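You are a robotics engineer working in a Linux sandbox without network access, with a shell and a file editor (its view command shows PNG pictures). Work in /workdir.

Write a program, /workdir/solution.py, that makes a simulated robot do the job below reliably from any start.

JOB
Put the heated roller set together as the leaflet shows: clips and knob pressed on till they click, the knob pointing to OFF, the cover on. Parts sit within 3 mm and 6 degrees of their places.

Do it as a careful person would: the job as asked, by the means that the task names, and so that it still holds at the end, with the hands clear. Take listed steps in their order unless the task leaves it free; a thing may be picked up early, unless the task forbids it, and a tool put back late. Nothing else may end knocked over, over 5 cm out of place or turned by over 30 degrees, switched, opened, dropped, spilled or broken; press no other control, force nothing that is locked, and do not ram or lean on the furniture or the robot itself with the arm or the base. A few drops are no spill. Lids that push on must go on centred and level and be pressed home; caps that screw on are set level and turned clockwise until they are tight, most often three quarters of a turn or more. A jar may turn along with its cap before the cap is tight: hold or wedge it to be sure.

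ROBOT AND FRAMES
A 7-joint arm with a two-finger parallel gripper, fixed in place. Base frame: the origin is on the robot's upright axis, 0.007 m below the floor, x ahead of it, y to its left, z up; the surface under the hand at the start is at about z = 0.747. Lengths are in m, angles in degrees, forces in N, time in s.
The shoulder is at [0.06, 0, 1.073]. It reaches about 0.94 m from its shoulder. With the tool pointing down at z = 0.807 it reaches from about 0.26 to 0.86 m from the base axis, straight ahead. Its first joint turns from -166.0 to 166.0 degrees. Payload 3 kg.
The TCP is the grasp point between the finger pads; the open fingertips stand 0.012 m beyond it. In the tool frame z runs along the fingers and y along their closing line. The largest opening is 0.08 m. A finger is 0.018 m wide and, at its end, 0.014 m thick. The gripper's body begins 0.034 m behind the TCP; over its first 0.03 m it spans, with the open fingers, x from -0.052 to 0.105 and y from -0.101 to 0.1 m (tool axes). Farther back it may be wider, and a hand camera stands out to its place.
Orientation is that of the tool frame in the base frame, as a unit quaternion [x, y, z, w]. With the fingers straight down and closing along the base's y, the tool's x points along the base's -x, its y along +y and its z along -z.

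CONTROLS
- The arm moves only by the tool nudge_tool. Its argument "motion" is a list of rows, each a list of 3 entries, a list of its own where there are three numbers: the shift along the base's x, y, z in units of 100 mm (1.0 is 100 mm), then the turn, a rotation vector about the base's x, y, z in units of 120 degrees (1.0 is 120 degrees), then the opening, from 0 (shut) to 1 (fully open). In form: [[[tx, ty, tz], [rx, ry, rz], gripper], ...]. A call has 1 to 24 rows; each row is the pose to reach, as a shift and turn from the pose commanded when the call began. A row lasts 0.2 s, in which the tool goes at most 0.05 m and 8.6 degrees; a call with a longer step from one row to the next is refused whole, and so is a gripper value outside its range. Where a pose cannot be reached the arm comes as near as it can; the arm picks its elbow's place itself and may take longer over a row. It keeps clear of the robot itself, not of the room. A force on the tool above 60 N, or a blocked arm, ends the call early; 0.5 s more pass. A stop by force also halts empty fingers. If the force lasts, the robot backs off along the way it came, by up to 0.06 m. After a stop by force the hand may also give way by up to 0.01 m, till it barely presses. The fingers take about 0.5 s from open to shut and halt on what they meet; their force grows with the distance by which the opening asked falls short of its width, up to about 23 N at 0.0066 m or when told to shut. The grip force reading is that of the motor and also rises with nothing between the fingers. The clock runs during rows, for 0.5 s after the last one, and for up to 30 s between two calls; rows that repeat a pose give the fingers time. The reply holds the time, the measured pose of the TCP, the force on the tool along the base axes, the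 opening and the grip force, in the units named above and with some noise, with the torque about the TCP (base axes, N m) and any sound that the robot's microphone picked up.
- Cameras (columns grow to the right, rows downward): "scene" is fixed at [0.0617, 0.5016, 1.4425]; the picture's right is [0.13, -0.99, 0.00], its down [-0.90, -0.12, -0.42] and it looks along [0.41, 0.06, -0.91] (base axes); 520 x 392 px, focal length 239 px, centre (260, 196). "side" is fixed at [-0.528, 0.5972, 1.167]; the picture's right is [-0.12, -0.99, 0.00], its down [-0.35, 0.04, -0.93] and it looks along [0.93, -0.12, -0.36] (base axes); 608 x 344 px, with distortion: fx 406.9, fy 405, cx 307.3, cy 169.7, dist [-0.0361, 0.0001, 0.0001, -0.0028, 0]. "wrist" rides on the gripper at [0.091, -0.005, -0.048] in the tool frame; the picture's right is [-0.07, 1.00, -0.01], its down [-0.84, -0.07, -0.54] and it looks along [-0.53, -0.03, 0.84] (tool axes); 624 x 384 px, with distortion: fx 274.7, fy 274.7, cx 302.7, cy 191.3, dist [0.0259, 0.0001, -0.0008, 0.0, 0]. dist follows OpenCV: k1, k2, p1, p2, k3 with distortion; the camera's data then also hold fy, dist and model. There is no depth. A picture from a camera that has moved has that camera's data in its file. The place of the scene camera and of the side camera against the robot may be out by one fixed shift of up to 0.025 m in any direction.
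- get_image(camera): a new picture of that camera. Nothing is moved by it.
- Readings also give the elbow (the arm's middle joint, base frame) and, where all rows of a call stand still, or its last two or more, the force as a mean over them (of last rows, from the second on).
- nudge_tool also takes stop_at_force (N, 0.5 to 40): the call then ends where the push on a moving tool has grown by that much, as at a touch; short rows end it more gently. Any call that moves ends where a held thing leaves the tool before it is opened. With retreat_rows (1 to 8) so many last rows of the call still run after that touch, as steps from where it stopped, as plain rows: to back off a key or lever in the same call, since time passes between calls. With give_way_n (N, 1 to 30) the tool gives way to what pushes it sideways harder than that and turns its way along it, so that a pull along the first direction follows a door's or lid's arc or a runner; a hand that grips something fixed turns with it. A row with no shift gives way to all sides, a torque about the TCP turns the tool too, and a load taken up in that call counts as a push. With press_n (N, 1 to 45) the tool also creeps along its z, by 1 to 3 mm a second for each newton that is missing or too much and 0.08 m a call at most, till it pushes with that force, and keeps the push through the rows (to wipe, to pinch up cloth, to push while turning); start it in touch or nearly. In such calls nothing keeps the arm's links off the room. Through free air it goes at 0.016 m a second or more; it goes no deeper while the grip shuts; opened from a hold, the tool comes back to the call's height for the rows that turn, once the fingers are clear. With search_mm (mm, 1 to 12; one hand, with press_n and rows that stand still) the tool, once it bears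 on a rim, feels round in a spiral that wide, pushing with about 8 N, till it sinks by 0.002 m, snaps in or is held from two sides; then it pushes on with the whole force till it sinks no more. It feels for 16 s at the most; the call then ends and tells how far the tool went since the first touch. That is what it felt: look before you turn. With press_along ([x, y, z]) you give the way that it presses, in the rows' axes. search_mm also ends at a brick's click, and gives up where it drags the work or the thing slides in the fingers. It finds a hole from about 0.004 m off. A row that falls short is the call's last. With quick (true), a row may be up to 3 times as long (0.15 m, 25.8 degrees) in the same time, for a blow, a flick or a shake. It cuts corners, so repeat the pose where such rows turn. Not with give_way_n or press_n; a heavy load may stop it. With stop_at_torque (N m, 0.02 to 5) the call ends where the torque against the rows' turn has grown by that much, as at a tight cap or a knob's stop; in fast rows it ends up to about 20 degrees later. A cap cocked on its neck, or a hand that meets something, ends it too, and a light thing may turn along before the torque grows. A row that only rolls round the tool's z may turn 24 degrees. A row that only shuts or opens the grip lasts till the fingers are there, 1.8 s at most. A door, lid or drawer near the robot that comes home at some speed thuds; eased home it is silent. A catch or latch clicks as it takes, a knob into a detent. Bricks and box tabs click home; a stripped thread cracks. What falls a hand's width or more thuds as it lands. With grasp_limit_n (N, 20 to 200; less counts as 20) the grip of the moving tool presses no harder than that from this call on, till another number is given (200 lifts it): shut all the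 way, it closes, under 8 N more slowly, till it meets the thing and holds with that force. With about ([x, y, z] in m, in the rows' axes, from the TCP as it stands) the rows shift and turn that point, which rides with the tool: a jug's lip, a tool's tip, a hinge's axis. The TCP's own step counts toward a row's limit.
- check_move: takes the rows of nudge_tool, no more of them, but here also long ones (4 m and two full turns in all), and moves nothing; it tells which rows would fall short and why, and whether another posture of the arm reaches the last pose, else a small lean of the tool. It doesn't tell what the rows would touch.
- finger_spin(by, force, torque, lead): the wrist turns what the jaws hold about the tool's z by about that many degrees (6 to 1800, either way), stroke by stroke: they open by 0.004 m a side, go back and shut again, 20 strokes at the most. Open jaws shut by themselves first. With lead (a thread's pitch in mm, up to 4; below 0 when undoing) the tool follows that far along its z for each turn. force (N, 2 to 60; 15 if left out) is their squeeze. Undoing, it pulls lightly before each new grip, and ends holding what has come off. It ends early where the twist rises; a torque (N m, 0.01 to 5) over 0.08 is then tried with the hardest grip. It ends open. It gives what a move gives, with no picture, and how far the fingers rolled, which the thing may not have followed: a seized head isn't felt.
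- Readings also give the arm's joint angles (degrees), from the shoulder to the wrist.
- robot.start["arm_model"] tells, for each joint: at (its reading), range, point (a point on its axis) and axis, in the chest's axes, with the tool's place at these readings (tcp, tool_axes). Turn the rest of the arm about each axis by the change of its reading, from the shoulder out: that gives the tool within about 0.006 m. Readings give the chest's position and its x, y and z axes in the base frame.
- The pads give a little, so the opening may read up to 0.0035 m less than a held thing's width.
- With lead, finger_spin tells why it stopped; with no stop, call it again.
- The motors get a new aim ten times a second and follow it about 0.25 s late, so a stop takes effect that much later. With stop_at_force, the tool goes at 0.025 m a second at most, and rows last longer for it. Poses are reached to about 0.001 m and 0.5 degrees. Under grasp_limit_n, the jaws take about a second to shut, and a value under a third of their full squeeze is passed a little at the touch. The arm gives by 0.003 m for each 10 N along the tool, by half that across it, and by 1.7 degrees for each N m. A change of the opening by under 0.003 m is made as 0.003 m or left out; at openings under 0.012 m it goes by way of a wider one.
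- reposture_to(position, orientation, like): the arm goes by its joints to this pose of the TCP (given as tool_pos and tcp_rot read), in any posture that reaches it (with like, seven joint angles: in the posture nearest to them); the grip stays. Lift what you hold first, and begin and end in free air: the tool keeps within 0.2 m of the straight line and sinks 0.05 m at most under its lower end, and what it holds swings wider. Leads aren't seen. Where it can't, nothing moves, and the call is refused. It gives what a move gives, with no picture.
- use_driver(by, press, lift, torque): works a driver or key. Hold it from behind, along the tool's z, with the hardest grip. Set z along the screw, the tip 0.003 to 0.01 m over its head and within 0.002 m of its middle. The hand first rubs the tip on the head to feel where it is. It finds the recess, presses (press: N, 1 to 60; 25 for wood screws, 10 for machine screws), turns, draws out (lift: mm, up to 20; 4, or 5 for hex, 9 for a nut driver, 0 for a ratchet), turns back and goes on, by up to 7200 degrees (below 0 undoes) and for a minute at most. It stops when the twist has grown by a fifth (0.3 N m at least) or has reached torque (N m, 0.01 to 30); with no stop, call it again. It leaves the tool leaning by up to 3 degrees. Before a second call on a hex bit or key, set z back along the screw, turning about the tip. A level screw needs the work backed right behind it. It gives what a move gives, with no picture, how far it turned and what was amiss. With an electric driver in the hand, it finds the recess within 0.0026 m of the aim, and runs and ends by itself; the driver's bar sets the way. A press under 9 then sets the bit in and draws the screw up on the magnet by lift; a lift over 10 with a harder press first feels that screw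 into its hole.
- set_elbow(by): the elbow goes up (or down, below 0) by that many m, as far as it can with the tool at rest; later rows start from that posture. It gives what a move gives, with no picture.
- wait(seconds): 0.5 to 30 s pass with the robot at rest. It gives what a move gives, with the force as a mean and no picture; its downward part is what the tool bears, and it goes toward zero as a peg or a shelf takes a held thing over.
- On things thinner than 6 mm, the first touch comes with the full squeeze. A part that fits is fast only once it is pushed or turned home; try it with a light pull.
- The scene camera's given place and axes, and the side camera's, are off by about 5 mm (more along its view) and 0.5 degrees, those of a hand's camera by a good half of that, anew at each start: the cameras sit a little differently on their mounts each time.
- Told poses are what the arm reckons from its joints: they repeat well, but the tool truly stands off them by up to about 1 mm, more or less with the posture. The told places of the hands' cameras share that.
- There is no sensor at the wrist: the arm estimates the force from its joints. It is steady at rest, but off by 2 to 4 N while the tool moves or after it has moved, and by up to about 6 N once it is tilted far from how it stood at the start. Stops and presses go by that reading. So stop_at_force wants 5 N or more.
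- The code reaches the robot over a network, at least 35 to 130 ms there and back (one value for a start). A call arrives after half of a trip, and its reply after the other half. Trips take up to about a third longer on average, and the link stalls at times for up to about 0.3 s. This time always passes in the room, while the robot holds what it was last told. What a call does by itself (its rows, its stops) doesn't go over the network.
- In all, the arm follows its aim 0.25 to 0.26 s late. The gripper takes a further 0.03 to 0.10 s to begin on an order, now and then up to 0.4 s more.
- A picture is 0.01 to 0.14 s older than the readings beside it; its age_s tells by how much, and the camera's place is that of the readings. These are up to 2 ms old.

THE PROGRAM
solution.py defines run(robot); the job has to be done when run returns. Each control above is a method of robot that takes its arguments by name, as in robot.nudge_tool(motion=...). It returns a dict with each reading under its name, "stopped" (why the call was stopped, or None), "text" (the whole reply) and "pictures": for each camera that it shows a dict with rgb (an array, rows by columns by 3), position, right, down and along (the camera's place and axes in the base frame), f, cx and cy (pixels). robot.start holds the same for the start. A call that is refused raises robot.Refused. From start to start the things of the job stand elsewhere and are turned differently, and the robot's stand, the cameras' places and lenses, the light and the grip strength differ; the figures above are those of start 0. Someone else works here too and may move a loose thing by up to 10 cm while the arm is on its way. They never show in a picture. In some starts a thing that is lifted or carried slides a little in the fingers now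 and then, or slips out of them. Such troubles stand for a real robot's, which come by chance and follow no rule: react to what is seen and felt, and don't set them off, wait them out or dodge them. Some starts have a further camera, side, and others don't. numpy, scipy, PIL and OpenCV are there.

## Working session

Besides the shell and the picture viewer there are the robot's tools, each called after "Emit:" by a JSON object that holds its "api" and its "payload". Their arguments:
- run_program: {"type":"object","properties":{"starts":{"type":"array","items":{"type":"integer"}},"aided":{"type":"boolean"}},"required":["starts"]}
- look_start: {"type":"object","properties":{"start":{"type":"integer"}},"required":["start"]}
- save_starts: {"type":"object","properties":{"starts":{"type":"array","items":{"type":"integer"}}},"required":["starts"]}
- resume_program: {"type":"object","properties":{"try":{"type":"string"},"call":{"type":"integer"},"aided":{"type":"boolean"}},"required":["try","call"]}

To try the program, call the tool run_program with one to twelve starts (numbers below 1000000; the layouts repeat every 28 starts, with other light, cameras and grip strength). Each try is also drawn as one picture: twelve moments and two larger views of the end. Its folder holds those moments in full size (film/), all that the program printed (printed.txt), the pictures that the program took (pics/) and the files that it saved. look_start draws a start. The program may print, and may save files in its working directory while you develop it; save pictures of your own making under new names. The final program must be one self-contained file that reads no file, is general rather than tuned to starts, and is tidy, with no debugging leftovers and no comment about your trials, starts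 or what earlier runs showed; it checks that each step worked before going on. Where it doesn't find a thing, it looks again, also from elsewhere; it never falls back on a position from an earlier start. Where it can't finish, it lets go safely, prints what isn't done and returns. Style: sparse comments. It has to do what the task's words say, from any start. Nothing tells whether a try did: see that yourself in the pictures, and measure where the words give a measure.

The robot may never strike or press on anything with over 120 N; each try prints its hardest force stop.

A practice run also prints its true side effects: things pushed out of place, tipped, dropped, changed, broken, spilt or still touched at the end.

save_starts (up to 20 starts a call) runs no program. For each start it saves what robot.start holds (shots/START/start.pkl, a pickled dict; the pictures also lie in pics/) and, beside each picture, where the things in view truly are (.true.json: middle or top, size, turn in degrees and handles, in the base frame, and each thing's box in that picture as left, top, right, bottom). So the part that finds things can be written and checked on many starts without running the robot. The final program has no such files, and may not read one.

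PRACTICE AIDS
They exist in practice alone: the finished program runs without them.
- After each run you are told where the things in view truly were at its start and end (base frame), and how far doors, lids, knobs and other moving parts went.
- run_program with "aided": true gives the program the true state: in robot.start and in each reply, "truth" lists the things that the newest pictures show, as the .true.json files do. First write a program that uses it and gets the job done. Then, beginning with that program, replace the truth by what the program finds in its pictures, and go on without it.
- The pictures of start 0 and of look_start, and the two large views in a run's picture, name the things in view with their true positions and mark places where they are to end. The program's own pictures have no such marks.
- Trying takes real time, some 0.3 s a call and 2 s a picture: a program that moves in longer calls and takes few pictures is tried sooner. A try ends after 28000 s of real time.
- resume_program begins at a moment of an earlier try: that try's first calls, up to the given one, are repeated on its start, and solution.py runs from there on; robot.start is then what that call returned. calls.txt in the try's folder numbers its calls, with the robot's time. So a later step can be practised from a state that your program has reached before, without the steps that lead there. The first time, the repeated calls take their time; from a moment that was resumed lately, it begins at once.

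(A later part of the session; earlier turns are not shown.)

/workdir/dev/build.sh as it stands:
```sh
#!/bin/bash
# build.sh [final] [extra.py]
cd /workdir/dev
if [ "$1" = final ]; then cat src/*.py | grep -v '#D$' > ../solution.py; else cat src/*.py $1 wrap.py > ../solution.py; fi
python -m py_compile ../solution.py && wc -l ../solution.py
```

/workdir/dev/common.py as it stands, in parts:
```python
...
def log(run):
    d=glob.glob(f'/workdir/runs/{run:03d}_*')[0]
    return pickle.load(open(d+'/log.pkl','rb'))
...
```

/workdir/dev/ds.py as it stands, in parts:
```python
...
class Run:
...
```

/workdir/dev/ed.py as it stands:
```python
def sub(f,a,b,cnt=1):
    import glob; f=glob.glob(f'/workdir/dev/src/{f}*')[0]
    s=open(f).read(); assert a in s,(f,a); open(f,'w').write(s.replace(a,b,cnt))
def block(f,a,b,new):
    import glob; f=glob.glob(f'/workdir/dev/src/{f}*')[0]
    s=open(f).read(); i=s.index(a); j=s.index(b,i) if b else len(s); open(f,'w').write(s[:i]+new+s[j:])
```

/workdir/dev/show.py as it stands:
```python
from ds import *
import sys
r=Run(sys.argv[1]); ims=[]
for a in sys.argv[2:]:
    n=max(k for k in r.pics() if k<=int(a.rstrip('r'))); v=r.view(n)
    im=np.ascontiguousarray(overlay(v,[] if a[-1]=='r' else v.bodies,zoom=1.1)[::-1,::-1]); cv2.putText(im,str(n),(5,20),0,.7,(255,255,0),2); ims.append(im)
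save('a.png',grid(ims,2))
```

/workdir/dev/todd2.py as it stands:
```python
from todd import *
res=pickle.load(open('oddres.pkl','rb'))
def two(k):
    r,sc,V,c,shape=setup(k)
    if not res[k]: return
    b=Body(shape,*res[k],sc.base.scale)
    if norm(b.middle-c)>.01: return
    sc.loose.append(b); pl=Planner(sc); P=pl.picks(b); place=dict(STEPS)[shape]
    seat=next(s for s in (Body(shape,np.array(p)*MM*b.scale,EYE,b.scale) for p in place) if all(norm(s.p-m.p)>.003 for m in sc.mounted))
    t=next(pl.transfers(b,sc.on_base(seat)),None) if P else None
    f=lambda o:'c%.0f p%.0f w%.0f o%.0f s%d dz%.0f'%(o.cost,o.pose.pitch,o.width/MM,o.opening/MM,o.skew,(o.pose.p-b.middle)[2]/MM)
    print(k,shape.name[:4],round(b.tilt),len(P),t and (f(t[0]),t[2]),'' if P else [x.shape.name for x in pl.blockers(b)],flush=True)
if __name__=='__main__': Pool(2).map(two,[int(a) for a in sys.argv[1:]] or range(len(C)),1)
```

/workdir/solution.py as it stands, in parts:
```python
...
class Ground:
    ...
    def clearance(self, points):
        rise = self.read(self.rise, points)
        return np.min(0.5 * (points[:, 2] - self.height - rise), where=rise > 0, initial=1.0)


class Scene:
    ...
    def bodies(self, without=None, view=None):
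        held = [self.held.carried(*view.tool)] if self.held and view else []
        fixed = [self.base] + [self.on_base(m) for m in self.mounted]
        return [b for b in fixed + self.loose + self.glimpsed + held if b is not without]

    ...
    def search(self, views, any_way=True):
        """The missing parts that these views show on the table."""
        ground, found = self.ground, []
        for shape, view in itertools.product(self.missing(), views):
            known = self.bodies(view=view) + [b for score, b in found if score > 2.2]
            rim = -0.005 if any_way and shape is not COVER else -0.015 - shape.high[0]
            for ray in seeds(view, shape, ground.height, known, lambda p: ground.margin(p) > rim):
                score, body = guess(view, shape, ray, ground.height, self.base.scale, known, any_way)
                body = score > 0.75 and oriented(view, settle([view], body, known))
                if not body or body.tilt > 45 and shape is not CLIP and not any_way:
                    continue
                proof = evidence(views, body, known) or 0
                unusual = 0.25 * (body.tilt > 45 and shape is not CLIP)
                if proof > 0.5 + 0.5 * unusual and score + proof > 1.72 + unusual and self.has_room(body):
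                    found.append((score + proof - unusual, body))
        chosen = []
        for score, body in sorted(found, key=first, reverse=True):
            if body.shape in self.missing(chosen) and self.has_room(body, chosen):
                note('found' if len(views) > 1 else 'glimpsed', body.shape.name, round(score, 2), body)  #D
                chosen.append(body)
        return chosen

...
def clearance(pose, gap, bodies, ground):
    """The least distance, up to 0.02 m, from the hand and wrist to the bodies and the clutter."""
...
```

Emit:
{"api": "run_program", "payload": {"starts": [0,5,9,46,53,55], "aided": true}}

```text
start 0: the program ran to its end; ended at 975 s after 590 calls; force stops 0; side effects: none; picture: runs/020_start0/film.png
truly, at the start (base frame, m): plum roller base middle [0.366, 0.461, 0.786], turned 44.0 degrees; pink set roller middle [0.123, 0.466, 0.777], turned -63.0 degrees; blue set roller middle [0.32, 0.669, 0.777], turned 110.0 degrees; pink set roller middle [0.08, 0.799, 0.777], turned -110.0 degrees; pink set roller middle [-0.029, 0.602, 0.777], turned -28.0 degrees; yellow set roller middle [0.328, 0.78, 0.777], turned 163.0 degrees; blue set roller middle [0.272, 0.713, 0.777], turned -19.0 degrees; yellow set roller middle [0.287, 0.319, 0.777], turned -119.0 degrees; blue set roller middle [0.005, 0.705, 0.777], turned 57.0 degrees; yellow set roller middle [0.128, 0.556, 0.777], turned -111.0 degrees; clear roller cover middle [0.673, 0.299, 0.796], turned -6.0 degrees; teal claw clip middle [0.448, 0.191, 0.757], turned -116.0 degrees; teal claw clip middle [0.472, 0.26, 0.757], turned -139.0 degrees; teal claw clip middle [0.623, 0.158, 0.757], turned -144.0 degrees; teal claw clip middle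 [0.579, 0.092, 0.757], turned 163.0 degrees; cream heat knob middle [0.606, 0.494, 0.755], turned -18.0 degrees
truly, at the end (base frame, m): plum roller base middle [0.366, 0.461, 0.786], turned 44.0 degrees; pink set roller middle [0.391, 0.558, 0.814], turned -93.0 degrees; blue set roller middle [0.401, 0.492, 0.814], turned 123.0 degrees; pink set roller middle [0.349, 0.519, 0.814], turned 105.0 degrees; pink set roller middle [0.268, 0.439, 0.814], turned -56.0 degrees; yellow set roller middle [0.301, 0.396, 0.814], turned 161.0 degrees; blue set roller middle [0.309, 0.479, 0.814], turned -19.0 degrees; yellow set roller middle [0.433, 0.524, 0.814], turned 165.0 degrees; blue set roller middle [0.335, 0.428, 0.814], turned 66.0 degrees; yellow set roller middle [0.368, 0.46, 0.814], turned -142.0 degrees; clear roller cover middle [0.349, 0.48, 0.826], turned 44.0 degrees; teal claw clip middle [0.407, 0.408, 0.793], turned 44.0 degrees; teal claw clip middle [0.438, 0.438, 0.793], turned -136.0 degrees; teal claw clip middle [0.376, 0.378, 0.793], turned -136.0 degrees; teal claw clip middle [0.345, 0.348, 0.793], turned -135.0 degrees; cream heat knob middle [0.479, 0.48, 0.786], turned 45.0 degrees
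The roller set is put together.

start 5: the program ran to its end; ended at 894 s after 543 calls; force stops 0; side effects: none; picture: runs/020_start5/film.png
truly, at the start (base frame, m): plum roller base middle [0.588, 0.111, 0.775], turned -89.0 degrees; pink set roller middle [0.608, 0.543, 0.767], turned 76.0 degrees; blue set roller middle [0.439, 0.301, 0.767], turned 89.0 degrees; pink set roller middle [0.432, 0.438, 0.767], turned 141.0 degrees; pink set roller middle [0.391, 0.332, 0.767], turned -47.0 degrees; yellow set roller middle [0.669, 0.307, 0.767], turned 86.0 degrees; blue set roller middle [0.425, 0.548, 0.767], turned 51.0 degrees; yellow set roller middle [0.584, 0.396, 0.767], turned -45.0 degrees; blue set roller middle [0.399, 0.157, 0.767], turned 177.0 degrees; yellow set roller middle [0.61, 0.34, 0.767], turned -64.0 degrees; clear roller cover middle [0.672, -0.099, 0.786], turned 9.0 degrees; teal claw clip middle [0.356, 0.196, 0.746], turned 92.0 degrees; teal claw clip middle [0.48, -0.076, 0.746], turned -92.0 degrees; teal claw clip middle [0.635, -0.342, 0.746], turned 132.0 degrees; teal claw clip middle [0.564, -0.334, 0.746], turned 38.0 degrees; cream heat knob middle [0.428, -0.108, 0.744], turned -2.0 degrees
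truly, at the end (base frame, m): plum roller base middle [0.588, 0.111, 0.775], turned -89.0 degrees; pink set roller middle [0.643, 0.025, 0.804], turned 61.0 degrees; blue set roller middle [0.586, 0.157, 0.804], turned 59.0 degrees; pink set roller middle [0.642, 0.083, 0.804], turned 97.0 degrees; pink set roller middle [0.641, 0.198, 0.804], turned -106.0 degrees; yellow set roller middle [0.585, 0.205, 0.804], turned 12.0 degrees; blue set roller middle [0.587, 0.065, 0.804], turned -105.0 degrees; yellow set roller middle [0.588, 0.018, 0.804], turned -59.0 degrees; blue set roller middle [0.642, 0.14, 0.804], turned 179.0 degrees; yellow set roller middle [0.587, 0.111, 0.804], turned -3.0 degrees; clear roller cover middle [0.614, 0.112, 0.815], turned 91.0 degrees; teal claw clip middle [0.52, 0.162, 0.783], turned 90.0 degrees; teal claw clip middle [0.52, 0.205, 0.783], turned 91.0 degrees; teal claw clip middle [0.521, 0.074, 0.783], turned 90.0 degrees; teal claw clip middle [0.521, 0.118, 0.783], turned -90.0 degrees; cream heat knob middle [0.524, 0.015, 0.776], turned -90.0 degrees
The roller set is put together.

start 9: the program ran to its end; ended at 1090 s after 516 calls; force stops 0; side effects: none; picture: runs/020_start9/film.png
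truly, at the start (base frame, m): plum roller base middle [0.293, 0.546, 0.778], turned -13.0 degrees; pink set roller middle [0.036, 0.52, 0.77], turned 167.0 degrees; blue set roller middle [0.042, 0.672, 0.77], turned 38.0 degrees; pink set roller middle [0.119, 0.716, 0.77], turned 130.0 degrees; pink set roller middle [0.105, 0.629, 0.77], turned 86.0 degrees; yellow set roller middle [0.18, 0.379, 0.77], turned 149.0 degrees; blue set roller middle [0.374, 0.306, 0.77], turned 9.0 degrees; yellow set roller middle [-0.035, 0.597, 0.77], turned 154.0 degrees; blue set roller middle [-0.136, 0.512, 0.77], turned 148.0 degrees; yellow set roller middle [0.206, 0.34, 0.77], turned 147.0 degrees; clear roller cover middle [0.678, 0.54, 0.788], turned 33.0 degrees; teal claw clip middle [0.503, 0.616, 0.751], turned 64.0 degrees; teal claw clip middle [0.557, 0.348, 0.751], turned 82.0 degrees; teal claw clip middle [0.445, 0.291, 0.751], turned -42.0 degrees; teal claw clip middle [0.252, 0.413, 0.751], turned -114.0 degrees; cream heat knob middle [0.492, 0.436, 0.749], turned 56.0 degrees
truly, at the end (base frame, m): plum roller base middle [0.293, 0.546, 0.778], turned -13.0 degrees; pink set roller middle [0.225, 0.613, 0.805], turned 138.0 degrees; blue set roller middle [0.277, 0.6, 0.805], turned 55.0 degrees; pink set roller middle [0.33, 0.589, 0.805], turned 146.0 degrees; pink set roller middle [0.383, 0.577, 0.805], turned 60.0 degrees; yellow set roller middle [0.378, 0.525, 0.805], turned -179.0 degrees; blue set roller middle [0.336, 0.535, 0.805], turned 27.0 degrees; yellow set roller middle [0.206, 0.563, 0.805], turned 67.0 degrees; blue set roller middle [0.249, 0.554, 0.805], turned 121.0 degrees; yellow set roller middle [0.292, 0.544, 0.805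], turned 74.0 degrees; clear roller cover middle [0.678, 0.54, 0.788], turned 33.0 degrees; teal claw clip middle [0.272, 0.486, 0.785], turned 168.0 degrees; teal claw clip middle [0.232, 0.495, 0.785], turned 167.0 degrees; teal claw clip middle [0.308, 0.519, 0.786], turned 29.0 degrees; teal claw clip middle [0.312, 0.477, 0.785], turned -12.0 degrees; cream heat knob middle [0.492, 0.436, 0.749], turned 56.0 degrees
Stopped because the clip could not be put on: there is no safe way to take it. Not put on: 1 x clip, 1 x knob, 1 x cover.

start 46: the program ran to its end; ended at 832 s after 521 calls; force stops 0; side effects: none; picture: runs/020_start46/film.png
truly, at the start (base frame, m): plum roller base middle [0.421, 0.498, 0.771], turned -8.0 degrees; pink set roller middle [0.338, 0.736, 0.763], turned -178.0 degrees; blue set roller middle [0.236, 0.622, 0.763], turned 156.0 degrees; pink set roller middle [0.099, 0.557, 0.763], turned 79.0 degrees; pink set roller middle [0.193, 0.703, 0.763], turned -157.0 degrees; yellow set roller middle [0.197, 0.529, 0.763], turned 17.0 degrees; blue set roller middle [0.076, 0.449, 0.763], turned -112.0 degrees; yellow set roller middle [0.021, 0.485, 0.763], turned -142.0 degrees; blue set roller middle [-0.055, 0.57, 0.763], turned 116.0 degrees; yellow set roller middle [0.067, 0.641, 0.763], turned -94.0 degrees; clear roller cover middle [0.736, 0.293, 0.782], turned 148.0 degrees; teal claw clip middle [0.476, 0.136, 0.742], turned 5.0 degrees; teal claw clip middle [0.564, 0.169, 0.742], turned 163.0 degrees; teal claw clip middle [0.67, 0.085, 0.742], turned 25.0 degrees; teal claw clip middle [0.503, 0.27, 0.742], turned 55.0 degrees; cream heat knob middle [0.299, 0.344, 0.74], turned 122.0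 degrees
truly, at the end (base frame, m): plum roller base middle [0.421, 0.499, 0.771], turned -8.0 degrees; pink set roller middle [0.515, 0.54, 0.8], turned 158.0 degrees; blue set roller middle [0.4, 0.555, 0.8], turned 103.0 degrees; pink set roller middle [0.343, 0.564, 0.8], turned 56.0 degrees; pink set roller middle [0.457, 0.547, 0.8], turned 136.0 degrees; yellow set roller middle [0.513, 0.483, 0.8], turned 53.0 degrees; blue set roller middle [0.468, 0.489, 0.8], turned -135.0 degrees; yellow set roller middle [0.328, 0.51, 0.8], turned 131.0 degrees; blue set roller middle [0.375, 0.503, 0.8], turned 83.0 degrees; yellow set roller middle [0.421, 0.496, 0.8], turned -176.0 degrees; clear roller cover middle [0.425, 0.524, 0.812], turned 172.0 degrees; teal claw clip middle [0.36, 0.439, 0.779], turned -8.0 degrees; teal claw clip middle [0.404, 0.433, 0.779], turned -8.0 degrees; teal claw clip middle [0.317, 0.445, 0.779], turned 171.0 degrees; teal claw clip middle [0.447, 0.427, 0.779], turned -9.0 degrees; cream heat knob middle [0.506, 0.42, 0.772], turned -8.0 degrees
The roller set is put together.

start 53: the program ran to its end; ended at 812 s after 507 calls; force stops 1, the hardest at 61 N; side effects: none; picture: runs/020_start53/film.png
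truly, at the start (base frame, m): plum roller base middle [0.46, 0.358, 0.778], turned -165.0 degrees; pink set roller middle [0.14, 0.588, 0.769], turned 6.0 degrees; blue set roller middle [0.081, 0.695, 0.769], turned -49.0 degrees; pink set roller middle [0.202, 0.672, 0.769], turned -37.0 degrees; pink set roller middle [0.134, 0.701, 0.769], turned 146.0 degrees; yellow set roller middle [0.18, 0.504, 0.769], turned 146.0 degrees; blue set roller middle [0.298, 0.834, 0.769], turned 155.0 degrees; yellow set roller middle [0.259, 0.803, 0.769], turned -4.0 degrees; blue set roller middle [0.238, 0.574, 0.769], turned 102.0 degrees; yellow set roller middle [0.218, 0.399, 0.769], turned 40.0 degrees; clear roller cover middle [0.789, 0.325, 0.788], turned 71.0 degrees; teal claw clip middle [0.32, 0.494, 0.749], turned 33.0 degrees; teal claw clip middle [0.632, 0.083, 0.749], turned -18.0 degrees; teal claw clip middle [0.511, 0.15, 0.749], turned -177.0 degrees; teal claw clip middle [0.673, -0.025, 0.749], turned -114.0 degrees; cream heat knob middle [0.625, 0.162, 0.747], turned 78.0 degrees
truly, at the end (base frame, m): plum roller base middle [0.46, 0.358, 0.778], turned -165.0 degrees; pink set roller middle [0.557, 0.329, 0.805], turned -40.0 degrees; blue set roller middle [0.416, 0.348, 0.805], turned -79.0 degrees; pink set roller middle [0.447, 0.301, 0.805], turned -82.0 degrees; pink set roller middle [0.391, 0.285, 0.805], turned 71.0 degrees; yellow set roller middle [0.46, 0.361, 0.805], turned 101.0 degrees; blue set roller middle [0.501, 0.315, 0.805], turned 154.0 degrees; yellow set roller middle [0.371, 0.336, 0.805], turned -94.0 degrees; blue set roller middle [0.504, 0.372, 0.805], turned 30.0 degrees; yellow set roller middle [0.549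, 0.384, 0.805], turned 10.0 degrees; clear roller cover middle [0.467, 0.334, 0.817], turned 15.0 degrees; teal claw clip middle [0.534, 0.447, 0.785], turned 15.0 degrees; teal claw clip middle [0.451, 0.425, 0.785], turned -166.0 degrees; teal claw clip middle [0.492, 0.436, 0.785], turned -165.0 degrees; teal claw clip middle [0.409, 0.414, 0.785], turned 15.0 degrees; cream heat knob middle [0.353, 0.396, 0.778], turned -165.0 degrees
The roller set is put together.

start 55: the program ran to its end; ended at 1639 s after 898 calls; force stops 1, the hardest at 74 N; side effects: none; picture: runs/020_start55/film.png
truly, at the start (base frame, m): plum roller base middle [0.552, 0.338, 0.78], turned -42.0 degrees; pink set roller middle [0.262, 0.66, 0.772], turned -72.0 degrees; blue set roller middle [0.324, 0.475, 0.772], turned -58.0 degrees; pink set roller middle [0.396, 0.218, 0.772], turned 162.0 degrees; pink set roller middle [0.583, 0.544, 0.772], turned -54.0 degrees; yellow set roller middle [0.396, 0.406, 0.772], turned -11.0 degrees; blue set roller middle [0.449, 0.672, 0.772], turned -167.0 degrees; yellow set roller middle [0.64, 0.463, 0.772], turned -123.0 degrees; blue set roller middle [0.462, 0.516, 0.772], turned -125.0 degrees; yellow set roller middle [0.377, 0.65, 0.772], turned 80.0 degrees; clear roller cover middle [0.76, 0.052, 0.79], turned 20.0 degrees; teal claw clip middle [0.33, 0.315, 0.752], turned 65.0 degrees; teal claw clip middle [0.655, 0.182, 0.752], turned 45.0 degrees; teal claw clip middle [0.465, 0.167, 0.752], turned 94.0 degrees; teal claw clip middle [0.757, -0.177, 0.752], turned 177.0 degrees; cream heat knob middle [0.561, 0.13, 0.75], turned -20.0 degrees
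truly, at the end (base frame, m): plum roller base middle [0.353, 0.432, 0.78], turned -33.0 degrees; pink set roller middle [0.312, 0.521, 0.807], turned -168.0 degrees; blue set roller middle [0.39, 0.407, 0.807], turned -77.0 degrees; pink set roller middle [0.451, 0.43, 0.807], turned 162.0 degrees; pink set roller middle [0.405, 0.46, 0.807], turned -18.0 degrees; yellow set roller middle [0.277, 0.479, 0.807], turned -39.0 degrees; blue set roller middle [0.315, 0.455, 0.807], turned -149.0 degrees; yellow set roller middle [0.428, 0.382, 0.807], turned 140.0 degrees; blue set roller middle [0.358, 0.491, 0.807], turned -100.0 degrees; yellow set roller middle [0.28, 0.427, 0.782], turned -123.0 degrees; clear roller cover middle [0.369, 0.457, 0.821], turned 147.0 degrees; teal claw clip middle [0.241, 0.427, 0.787], turned 147.0 degrees; teal claw clip middle [0.312, 0.382, 0.787], turned 146.0 degrees; teal claw clip middle [0.276, 0.404, 0.788], turned 147.0 degrees; teal claw clip middle [0.347, 0.359, 0.787], turned 147.0 degrees; cream heat knob middle [0.396, 0.329, 0.78], turned -33.0 degrees
Stopped because the cover could not be put on: it stands too high. Not put on: 1 x cover.
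```

```bash
cd /workdir; grep -E 'DROPPED|SETBACK|drawn|base lost|limit|found|felt' runs/020_start55/notes.txt | awk '$1>30' | cut -c1-130 | head -70; echo; grep -B4 -A2 limit runs/020_start53/notes.txt | cut -c1-170
```

```text
71 SETBACK pink roller a part slipped out of the fingers
75 base lost 0.006 218 0.899 0.799
80 found pink roller 2.24 B(0.3929 0.5338 0.7583 t90 y50)
111 SETBACK pink roller the part is not where it was
223 DROPPED yellow roller 0.548 0.384 0.911
223 SETBACK yellow roller hook
244 halt stopped in row 5: the force on the tool passed its limit at 74 N (the readings are from af [3.7 0.1 60.8] [-1.5 -0.8 4.7]
252 SETBACK yellow roller the part is not where it was
256 base lost 0.006 124 0.169 0.056
256 base lost 0.015 158 0.165 0.0371
256 base lost 0.05 322 0.267 0.121
256 base lost 0.11 369 0.48 0.272
460 SETBACK clip the part is not where it was
489 DROPPED knob 0.317 0.415 0.877
489 SETBACK knob hook
519 felt [0.5 -0.8 0.8] [-1.2 -0.6 1.5] stopped in row 2: it sank and bears again, or is held from two sides; the commanded pose i
544 DROPPED cover 0.446 0.409 0.951
544 SETBACK cover hook
596 SETBACK cover it stands too high
600 SETBACK cover the part is not where it was
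614 felt [-1.9 -3.1 10.1] [-0.7 0.6 -2.0] stopped in row 2: it sank and bears again, or is held from two sides; the commanded pose
618 base lost 0.006 237 0.477 0.335
618 base lost 0.015 242 0.884 0.773
623 SETBACK cover it stands too high
645 SETBACK cover it stands too high
661 felt [-1.3 0.2 2.9] [-1.3 0.2 -1.0] stopped in row 2: it sank and bears again, or is held from two sides; the commanded pose i
672 SETBACK cover it stands too high
681 SETBACK cover a part slipped out of the fingers
699 base lost 0.006 247 0.947 0.824
707 felt [0.7 1.9 12.8] [-1.9 -1.4 2.4] None
715 felt [1.4 0.2 12.9] [-0.7 -2.0 3.8] None
723 felt [0.1 -0.8 13.0] [-0.7 0.3 4.4] None
731 felt [-1.0 -0.8 12.6] [-2.1 -1.2 4.9] None
733 SETBACK cover the part would not go on
737 base lost 0.006 162 0.617 0.346
737 base lost 0.015 162 0.617 0.346
737 base lost 0.05 162 0.617 0.346
737 base lost 0.11 162 0.617 0.346
745 SETBACK cover the part is not where it was
769 SETBACK cover it stands too high
784 felt [0.7 0.1 13.5] [-1.6 0.4 3.7] None
792 felt [1.6 -0.1 12.8] [-1.8 -0.5 7.1] None
802 felt [1.6 0.2 11.9] [-0.6 -1.2 3.9] None
812 felt [1.8 0.6 11.9] [-0.7 -0.1 2.8] None
814 SETBACK cover the part would not go on
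818 base lost 0.006 158 0.658 0.423
818 base lost 0.015 158 0.658 0.423
818 base lost 0.05 158 0.658 0.423
818 base lost 0.11 158 0.658 0.423
826 SETBACK cover the part is not where it was
850 SETBACK cover it stands too high
872 SETBACK cover it stands too high
896 SETBACK cover it stands too high
```

```bash
cd /workdir; awk '$1>=215 && $1<=300' runs/020_start55/notes.txt | cut -c1-190; echo; sed -n '236,246p' runs/020_start55/calls.txt | cut -c1-200; grep -n -i 'limit' runs/020_start53/calls.txt | cut -c1-250; cd dev; python show.py 020_start55 225 232 242 247
```

```text
215 plan yellow roller B(0.3762 0.6505 0.7696 t0 y0) P(r0.72 az64 z0.793 tw26 p0) 16 0 3 P(r0.58 az43 z0.830 tw-40 p-0) None
220 gripped -0.9 [-0.0 0.0 0.4] [-0.9 -0.4 0.1]
223 DROPPED yellow roller 0.548 0.384 0.911
223 SETBACK yellow roller hook
232 above yellow roller [0.5 0.4 0.8] 1.23 0 B(0.5408 0.3576 0.8385 t115 y125)
233 plan yellow roller B(0.5408 0.3576 0.8385 t65 y125) P(r0.60 az37 z0.839 tw-28 p0) 16 45 23 P(r0.55 az63 z0.768 tw30 p33) 33.2
239 gripped -41.6 [0.7 -1.2 0.4] [-0.3 -2.4 1.7]
243 held [-0.1 0.0 0.1] -0 [-12.3 0.1 -8.0] -10.8 [0.11, 0.11, 0.17] 0.1
244 halt stopped in row 5: the force on the tool passed its limit at 74 N (the readings are from af [3.7 0.1 60.8] [-1.5 -0.8 4.7]
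249 repostured [59.3, -16.7, 3.3, 136.5, 0.6, 60.3, -0.2]
250 plan yellow roller B(0.3136 0.4898 0.7521 t90 y-177) P(r0.54 az62 z0.756 tw31 p22) 16 0 7 P(r0.55 az63 z0.786 tw20 p-55) -55
252 lost yellow roller 0.72 0.35 B(0.3136 0.4898 0.7521 t90 y-177)
252 glimpsed yellow roller 1.76 B(0.3167 0.6238 0.7696 t0 y0)
252 SETBACK yellow roller the part is not where it was
256 base lost 0.006 124 0.169 0.056
256 base lost 0.015 158 0.165 0.0371
256 base lost 0.05 322 0.267 0.121
256 base lost 0.11 369 0.48 0.272
264 above yellow roller [0.3 0.5 0.8] 1.2 0 B(0.3173 0.5312 0.8053 t180 y0)
265 plan yellow roller B(0.3173 0.5312 0.8053 t0 y0) P(r0.59 az64 z0.829 tw-4 p0) 16 0 8 P(r0.57 az65 z0.830 tw-62 p-0) None
271 gripped -0.9 [0.6 -0.4 0.1] [-0.8 -0.3 -0.1]
274 held [0.6 -0.0 -0.7] -1 [-1.3 -0.1 2.5] 1.5 [0.8, 0.87, 0.9] 0.1
276 held [0.7 0.1 -1.1] -1 [-0.9 -0.1 2.0] 1.5 [0.77, 0.88, 0.85] 0.2
278 lowered [0.3 -0.1 -0.6] [-0.9 1.1 0.3]
282 seated 1.6 [0.0 -0.4 0.0] 1.14e-12 0.857
283 plan clip B(0.3298 0.3142 0.7501 t90 y66) P(r0.41 az49 z0.754 tw17 p0) 16 0 4 P(r0.56 az30 z0.754 tw-30 p0) 6.02e-07
288 gripped -0.1 [-0.1 0.3 -0.2] [-0.9 0.9 -0.9]
292 held [0.2 -0.1 -0.3] -1.4 [-0.3 -0.1 0.0] -2.4 [0.76, 1.0, 1.0] 0.2
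296 plan clip B(0.5496 0.2799 0.7501 t90 y-0) P(r0.56 az30 z0.756 tw60 p22) 16 0 7 P(r0.56 az30 z0.760 tw20 p-55) -55

236 410.7 s get_image
237 411.7 s nudge_tool
238 413.7 s nudge_tool
239 415.0 s nudge_tool
240 415.2 s check_move
241 416.4 s nudge_tool
242 420.1 s nudge_tool
243 420.2 s get_image
244 421.8 s nudge_tool
245 422.6 s nudge_tool
246 423.9 s nudge_tool
```

View /workdir/tmp/a.png

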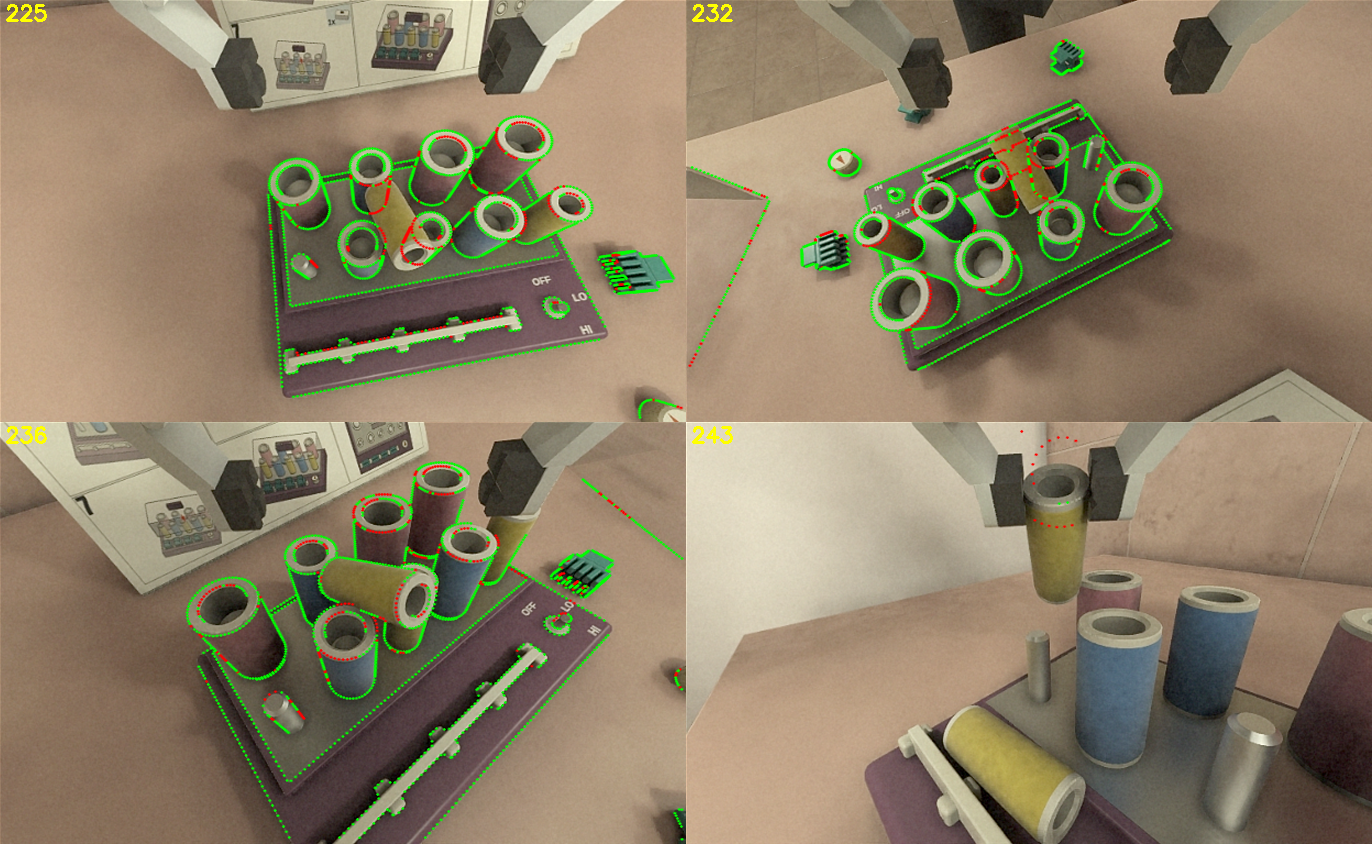

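```bash
cd /workdir/dev; python - <<'EOF'
from ds import *
for name in ['020_start53','016_start45','016_start55']:
    r=Run(name)
    for k,(n,a,o) in enumerate(r.log):
        if o.get('stopped') and 'limit' in str(o['stopped']):
            for j in range(k-2,k+2):
                n,a,o=r.log[j]
                if n=='nudge_tool': print(name,j+1,len(a['motion']),np.round(a['motion'][-1][0],3),round(a['motion'][-1][2],2),{q:a[q] for q in a if q!='motion'},o['tool_pos'],o['force'],o['finger_gap'],str(o['stopped'])[:70],o.get('heard'))
EOF
grep -E 'DROPPED|SETBACK' ../runs/020_start53/notes.txt | cut -c1-100; echo;  grep -E 'DROPPED|SETBACK|above' ../runs/020_start9/notes.txt | cut -c1-100 | head -20
```

```text
020_start53 148 2 [-0.011  0.004 -0.398] 0.51 {} [0.2174, 0.3987, 0.829] [-1.1, 0.5, 1.4] 0.0405 None None
020_start53 149 8 [ 0.002 -0.003 -0.354] 0.51 {'stop_at_force': 8} [0.217, 0.3985, 0.7938] [-0.8, -0.7, 2.2] 0.0405 None None
020_start53 150 2 [0. 0. 0.] 0.0 {} [0.2168, 0.3981, 0.7942] [-0.6, -0.1, 0.8] 0.0235 stopped in row 2: the force on the tool passed its limit at 61 N (the  None
020_start53 151 6 [0.   0.   1.18] 0.0 {} [0.2166, 0.3984, 0.9124] [-0.5, -1.2, -0.4] 0.0235 None None
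016_start45 193 3 [ 0.006 -0.014 -0.426] 0.5 {} [0.1233, 0.6835, 0.8302] [-0.1, 1.1, 0.8] 0.0399 None None
016_start45 194 8 [-0.007  0.001 -0.352] 0.5 {'stop_at_force': 8} [0.1217, 0.6832, 0.7945] [-0.4, 0.7, 0.6] 0.0399 None None
016_start45 195 2 [0. 0. 0.] 0.0 {} [0.1221, 0.6834, 0.7959] [0.7, -1.9, 0.9] 0.0231 stopped in row 2: the force on the tool passed its limit at 60 N (the  None
016_start45 196 6 [0.   0.   1.18] 0.0 {} [0.1215, 0.6831, 0.9142] [-1.0, 1.8, 0.9] 0.0231 None None
016_start55 304 5 [-0.01  -0.009 -0.804] 0.59 {} [0.6545, 0.1809, 0.7897] [-0.7, -0.1, -0.4] 0.0479 None None
016_start55 305 8 [ 0.005 -0.005 -0.356] 0.59 {'stop_at_force': 8} [0.6547, 0.1801, 0.7538] [0.1, 0.6, -0.5] 0.0479 None None
016_start55 306 2 [0. 0. 0.] 0.0 {} [0.6544, 0.1801, 0.754] [0.4, 0.8, -1.1] 0.0317 stopped in row 1: the force on the tool passed its limit at 60 N (the  None
287 DROPPED clip 0.519 0.428 0.896
287 SETBACK clip hook
474 DROPPED cover 0.653 0.327 0.953
474 SETBACK cover hook

200 SETBACK clip the part could not be gripped
267 SETBACK clip the part is not where it was
319 DROPPED clip 0.304 0.497 0.894
319 SETBACK clip hook
328 above clip [0.3 0.5 0.8] 1.1 0 B(0.3088 0.5171 0.7852 t90 y-150)
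348 SETBACK clip the part is not where it was
445 SETBACK clip there is no safe way to take it
454 above clip [0.3 0.5 0.8] 1.05 0 B(0.3088 0.5172 0.7854 t90 y-151)
454 SETBACK clip there is no safe way to take it
464 above clip [0.3 0.5 0.8] 1.01 0 B(0.3088 0.5172 0.7850 t90 y-150)
464 SETBACK clip there is no safe way to take it
474 above clip [0.3 0.5 0.8] 1.02 0 B(0.3089 0.5171 0.7851 t90 y-151)
474 SETBACK clip there is no safe way to take it
484 above clip [0.3 0.5 0.8] 1.05 0 B(0.3090 0.5171 0.7853 t90 y29)
484 SETBACK clip there is no safe way to take it
494 above clip [0.3 0.5 0.8] 1.03 0 B(0.3088 0.5172 0.7851 t90 y-151)
494 SETBACK clip there is no safe way to take it
504 above clip [0.3 0.5 0.8] 1.03 0 B(0.3088 0.5172 0.7849 t90 y-150)
504 SETBACK clip there is no safe way to take it
514 above clip [0.3 0.5 0.8] 0.87 0 B(0.3083 0.5198 0.7833 t71 y-145)
```

```bash
cd /workdir/dev; cat > /tmp/e.py <<'EOF'
from ed import *
sub('60','''                    continue
                tried = sum(''','''                    continue
                if skew and min(clearance(pose, gap, bodies[:-1], self.scene.ground) for gap in (0.01, width / 2)) < 0:
                    continue
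                tried = sum(''')
EOF
PYTHONPATH=. python /tmp/e.py; ./build.sh; grep -c xdrop ../solution.py; grep -c DROPPED ../solution.py; timeout 500 python todd2.py 2>&1 | sort -n | cut -c1-90
```

```text
1746 ../solution.py
0
0
0 blue 0 20 ('c3 p0 w31 o47 s0 dz24', None) 
1 yell 0 20 ('c3 p0 w25 o41 s0 dz24', None) 
2 clip 115 12 ('c11 p30 w33 o49 s0 dz4', np.float64(-35.36789116887315)) 
3 knob 90 29 ('c21 p30 w27 o43 s0 dz7', -55.0) 
4 pink 0 34 ('c3 p0 w36 o52 s0 dz23', None) 
5 clip 90 3 ('c18 p0 w34 o59 s30 dz3', np.float64(6.859829682070995e-08)) 
6 knob 0 191 ('c4 p0 w28 o44 s0 dz11', None) 
7 clip 90 0 None []
9 clip 115 20 ('c22 p15 w36 o50 s30 dz-0', np.float64(43.11832664191019)) 
10 pink 53 33 ('c7 p0 w36 o52 s0 dz8', np.float64(36.86250828093466)) 
11 blue 0 56 ('c6 p0 w30 o46 s0 dz23', None) 
12 yell 0 58 ('c4 p0 w24 o40 s0 dz23', None) 
13 yell 0 52 ('c5 p0 w25 o41 s0 dz25', None) 
14 clip 90 21 ('c14 p0 w33 o58 s30 dz0', np.float64(1.2037626362371157e-06)) 
15 knob 0 258 ('c6 p0 w27 o43 s0 dz11', None) 
16 clip 0 0 None []
17 clip 90 2 ('c36 p22 w33 o52 s45 dz0', np.float64(21.999999837944912)) 
18 knob 0 396 ('c7 p0 w28 o37 s0 dz11', None) 
19 clip 90 142 ('c9 p0 w34 o43 s0 dz0', np.float64(6.792788553866558e-12)) 
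20 yell 90 0 None []
21 clip 90 28 ('c20 p30 w31 o40 s0 dz11', -55.0) 
22 knob 0 0 None []
23 clip 90 0 None ['cover']
24 knob 0 13 ('c7 p0 w26 o42 s0 dz11', np.float64(-5.488232091011014e-11)) 
26 clip 53 0 None []
27 knob 90 0 None ['cover']
33 cove 10 67 ('c7 p-8 w13 o29 s0 dz46', np.float64(1.244961650505843)) 
34 cove 32 38 ('c8 p0 w57 o66 s0 dz39', np.float64(32.356434369648866)) 
36 cove 30 32 ('c14 p-22 w55 o75 s13 dz43', np.float64(6.356606952266986)) 
37 cove 12 38 ('c10 p-8 w12 o21 s0 dz43', np.float64(2.934409493702816)) 
```

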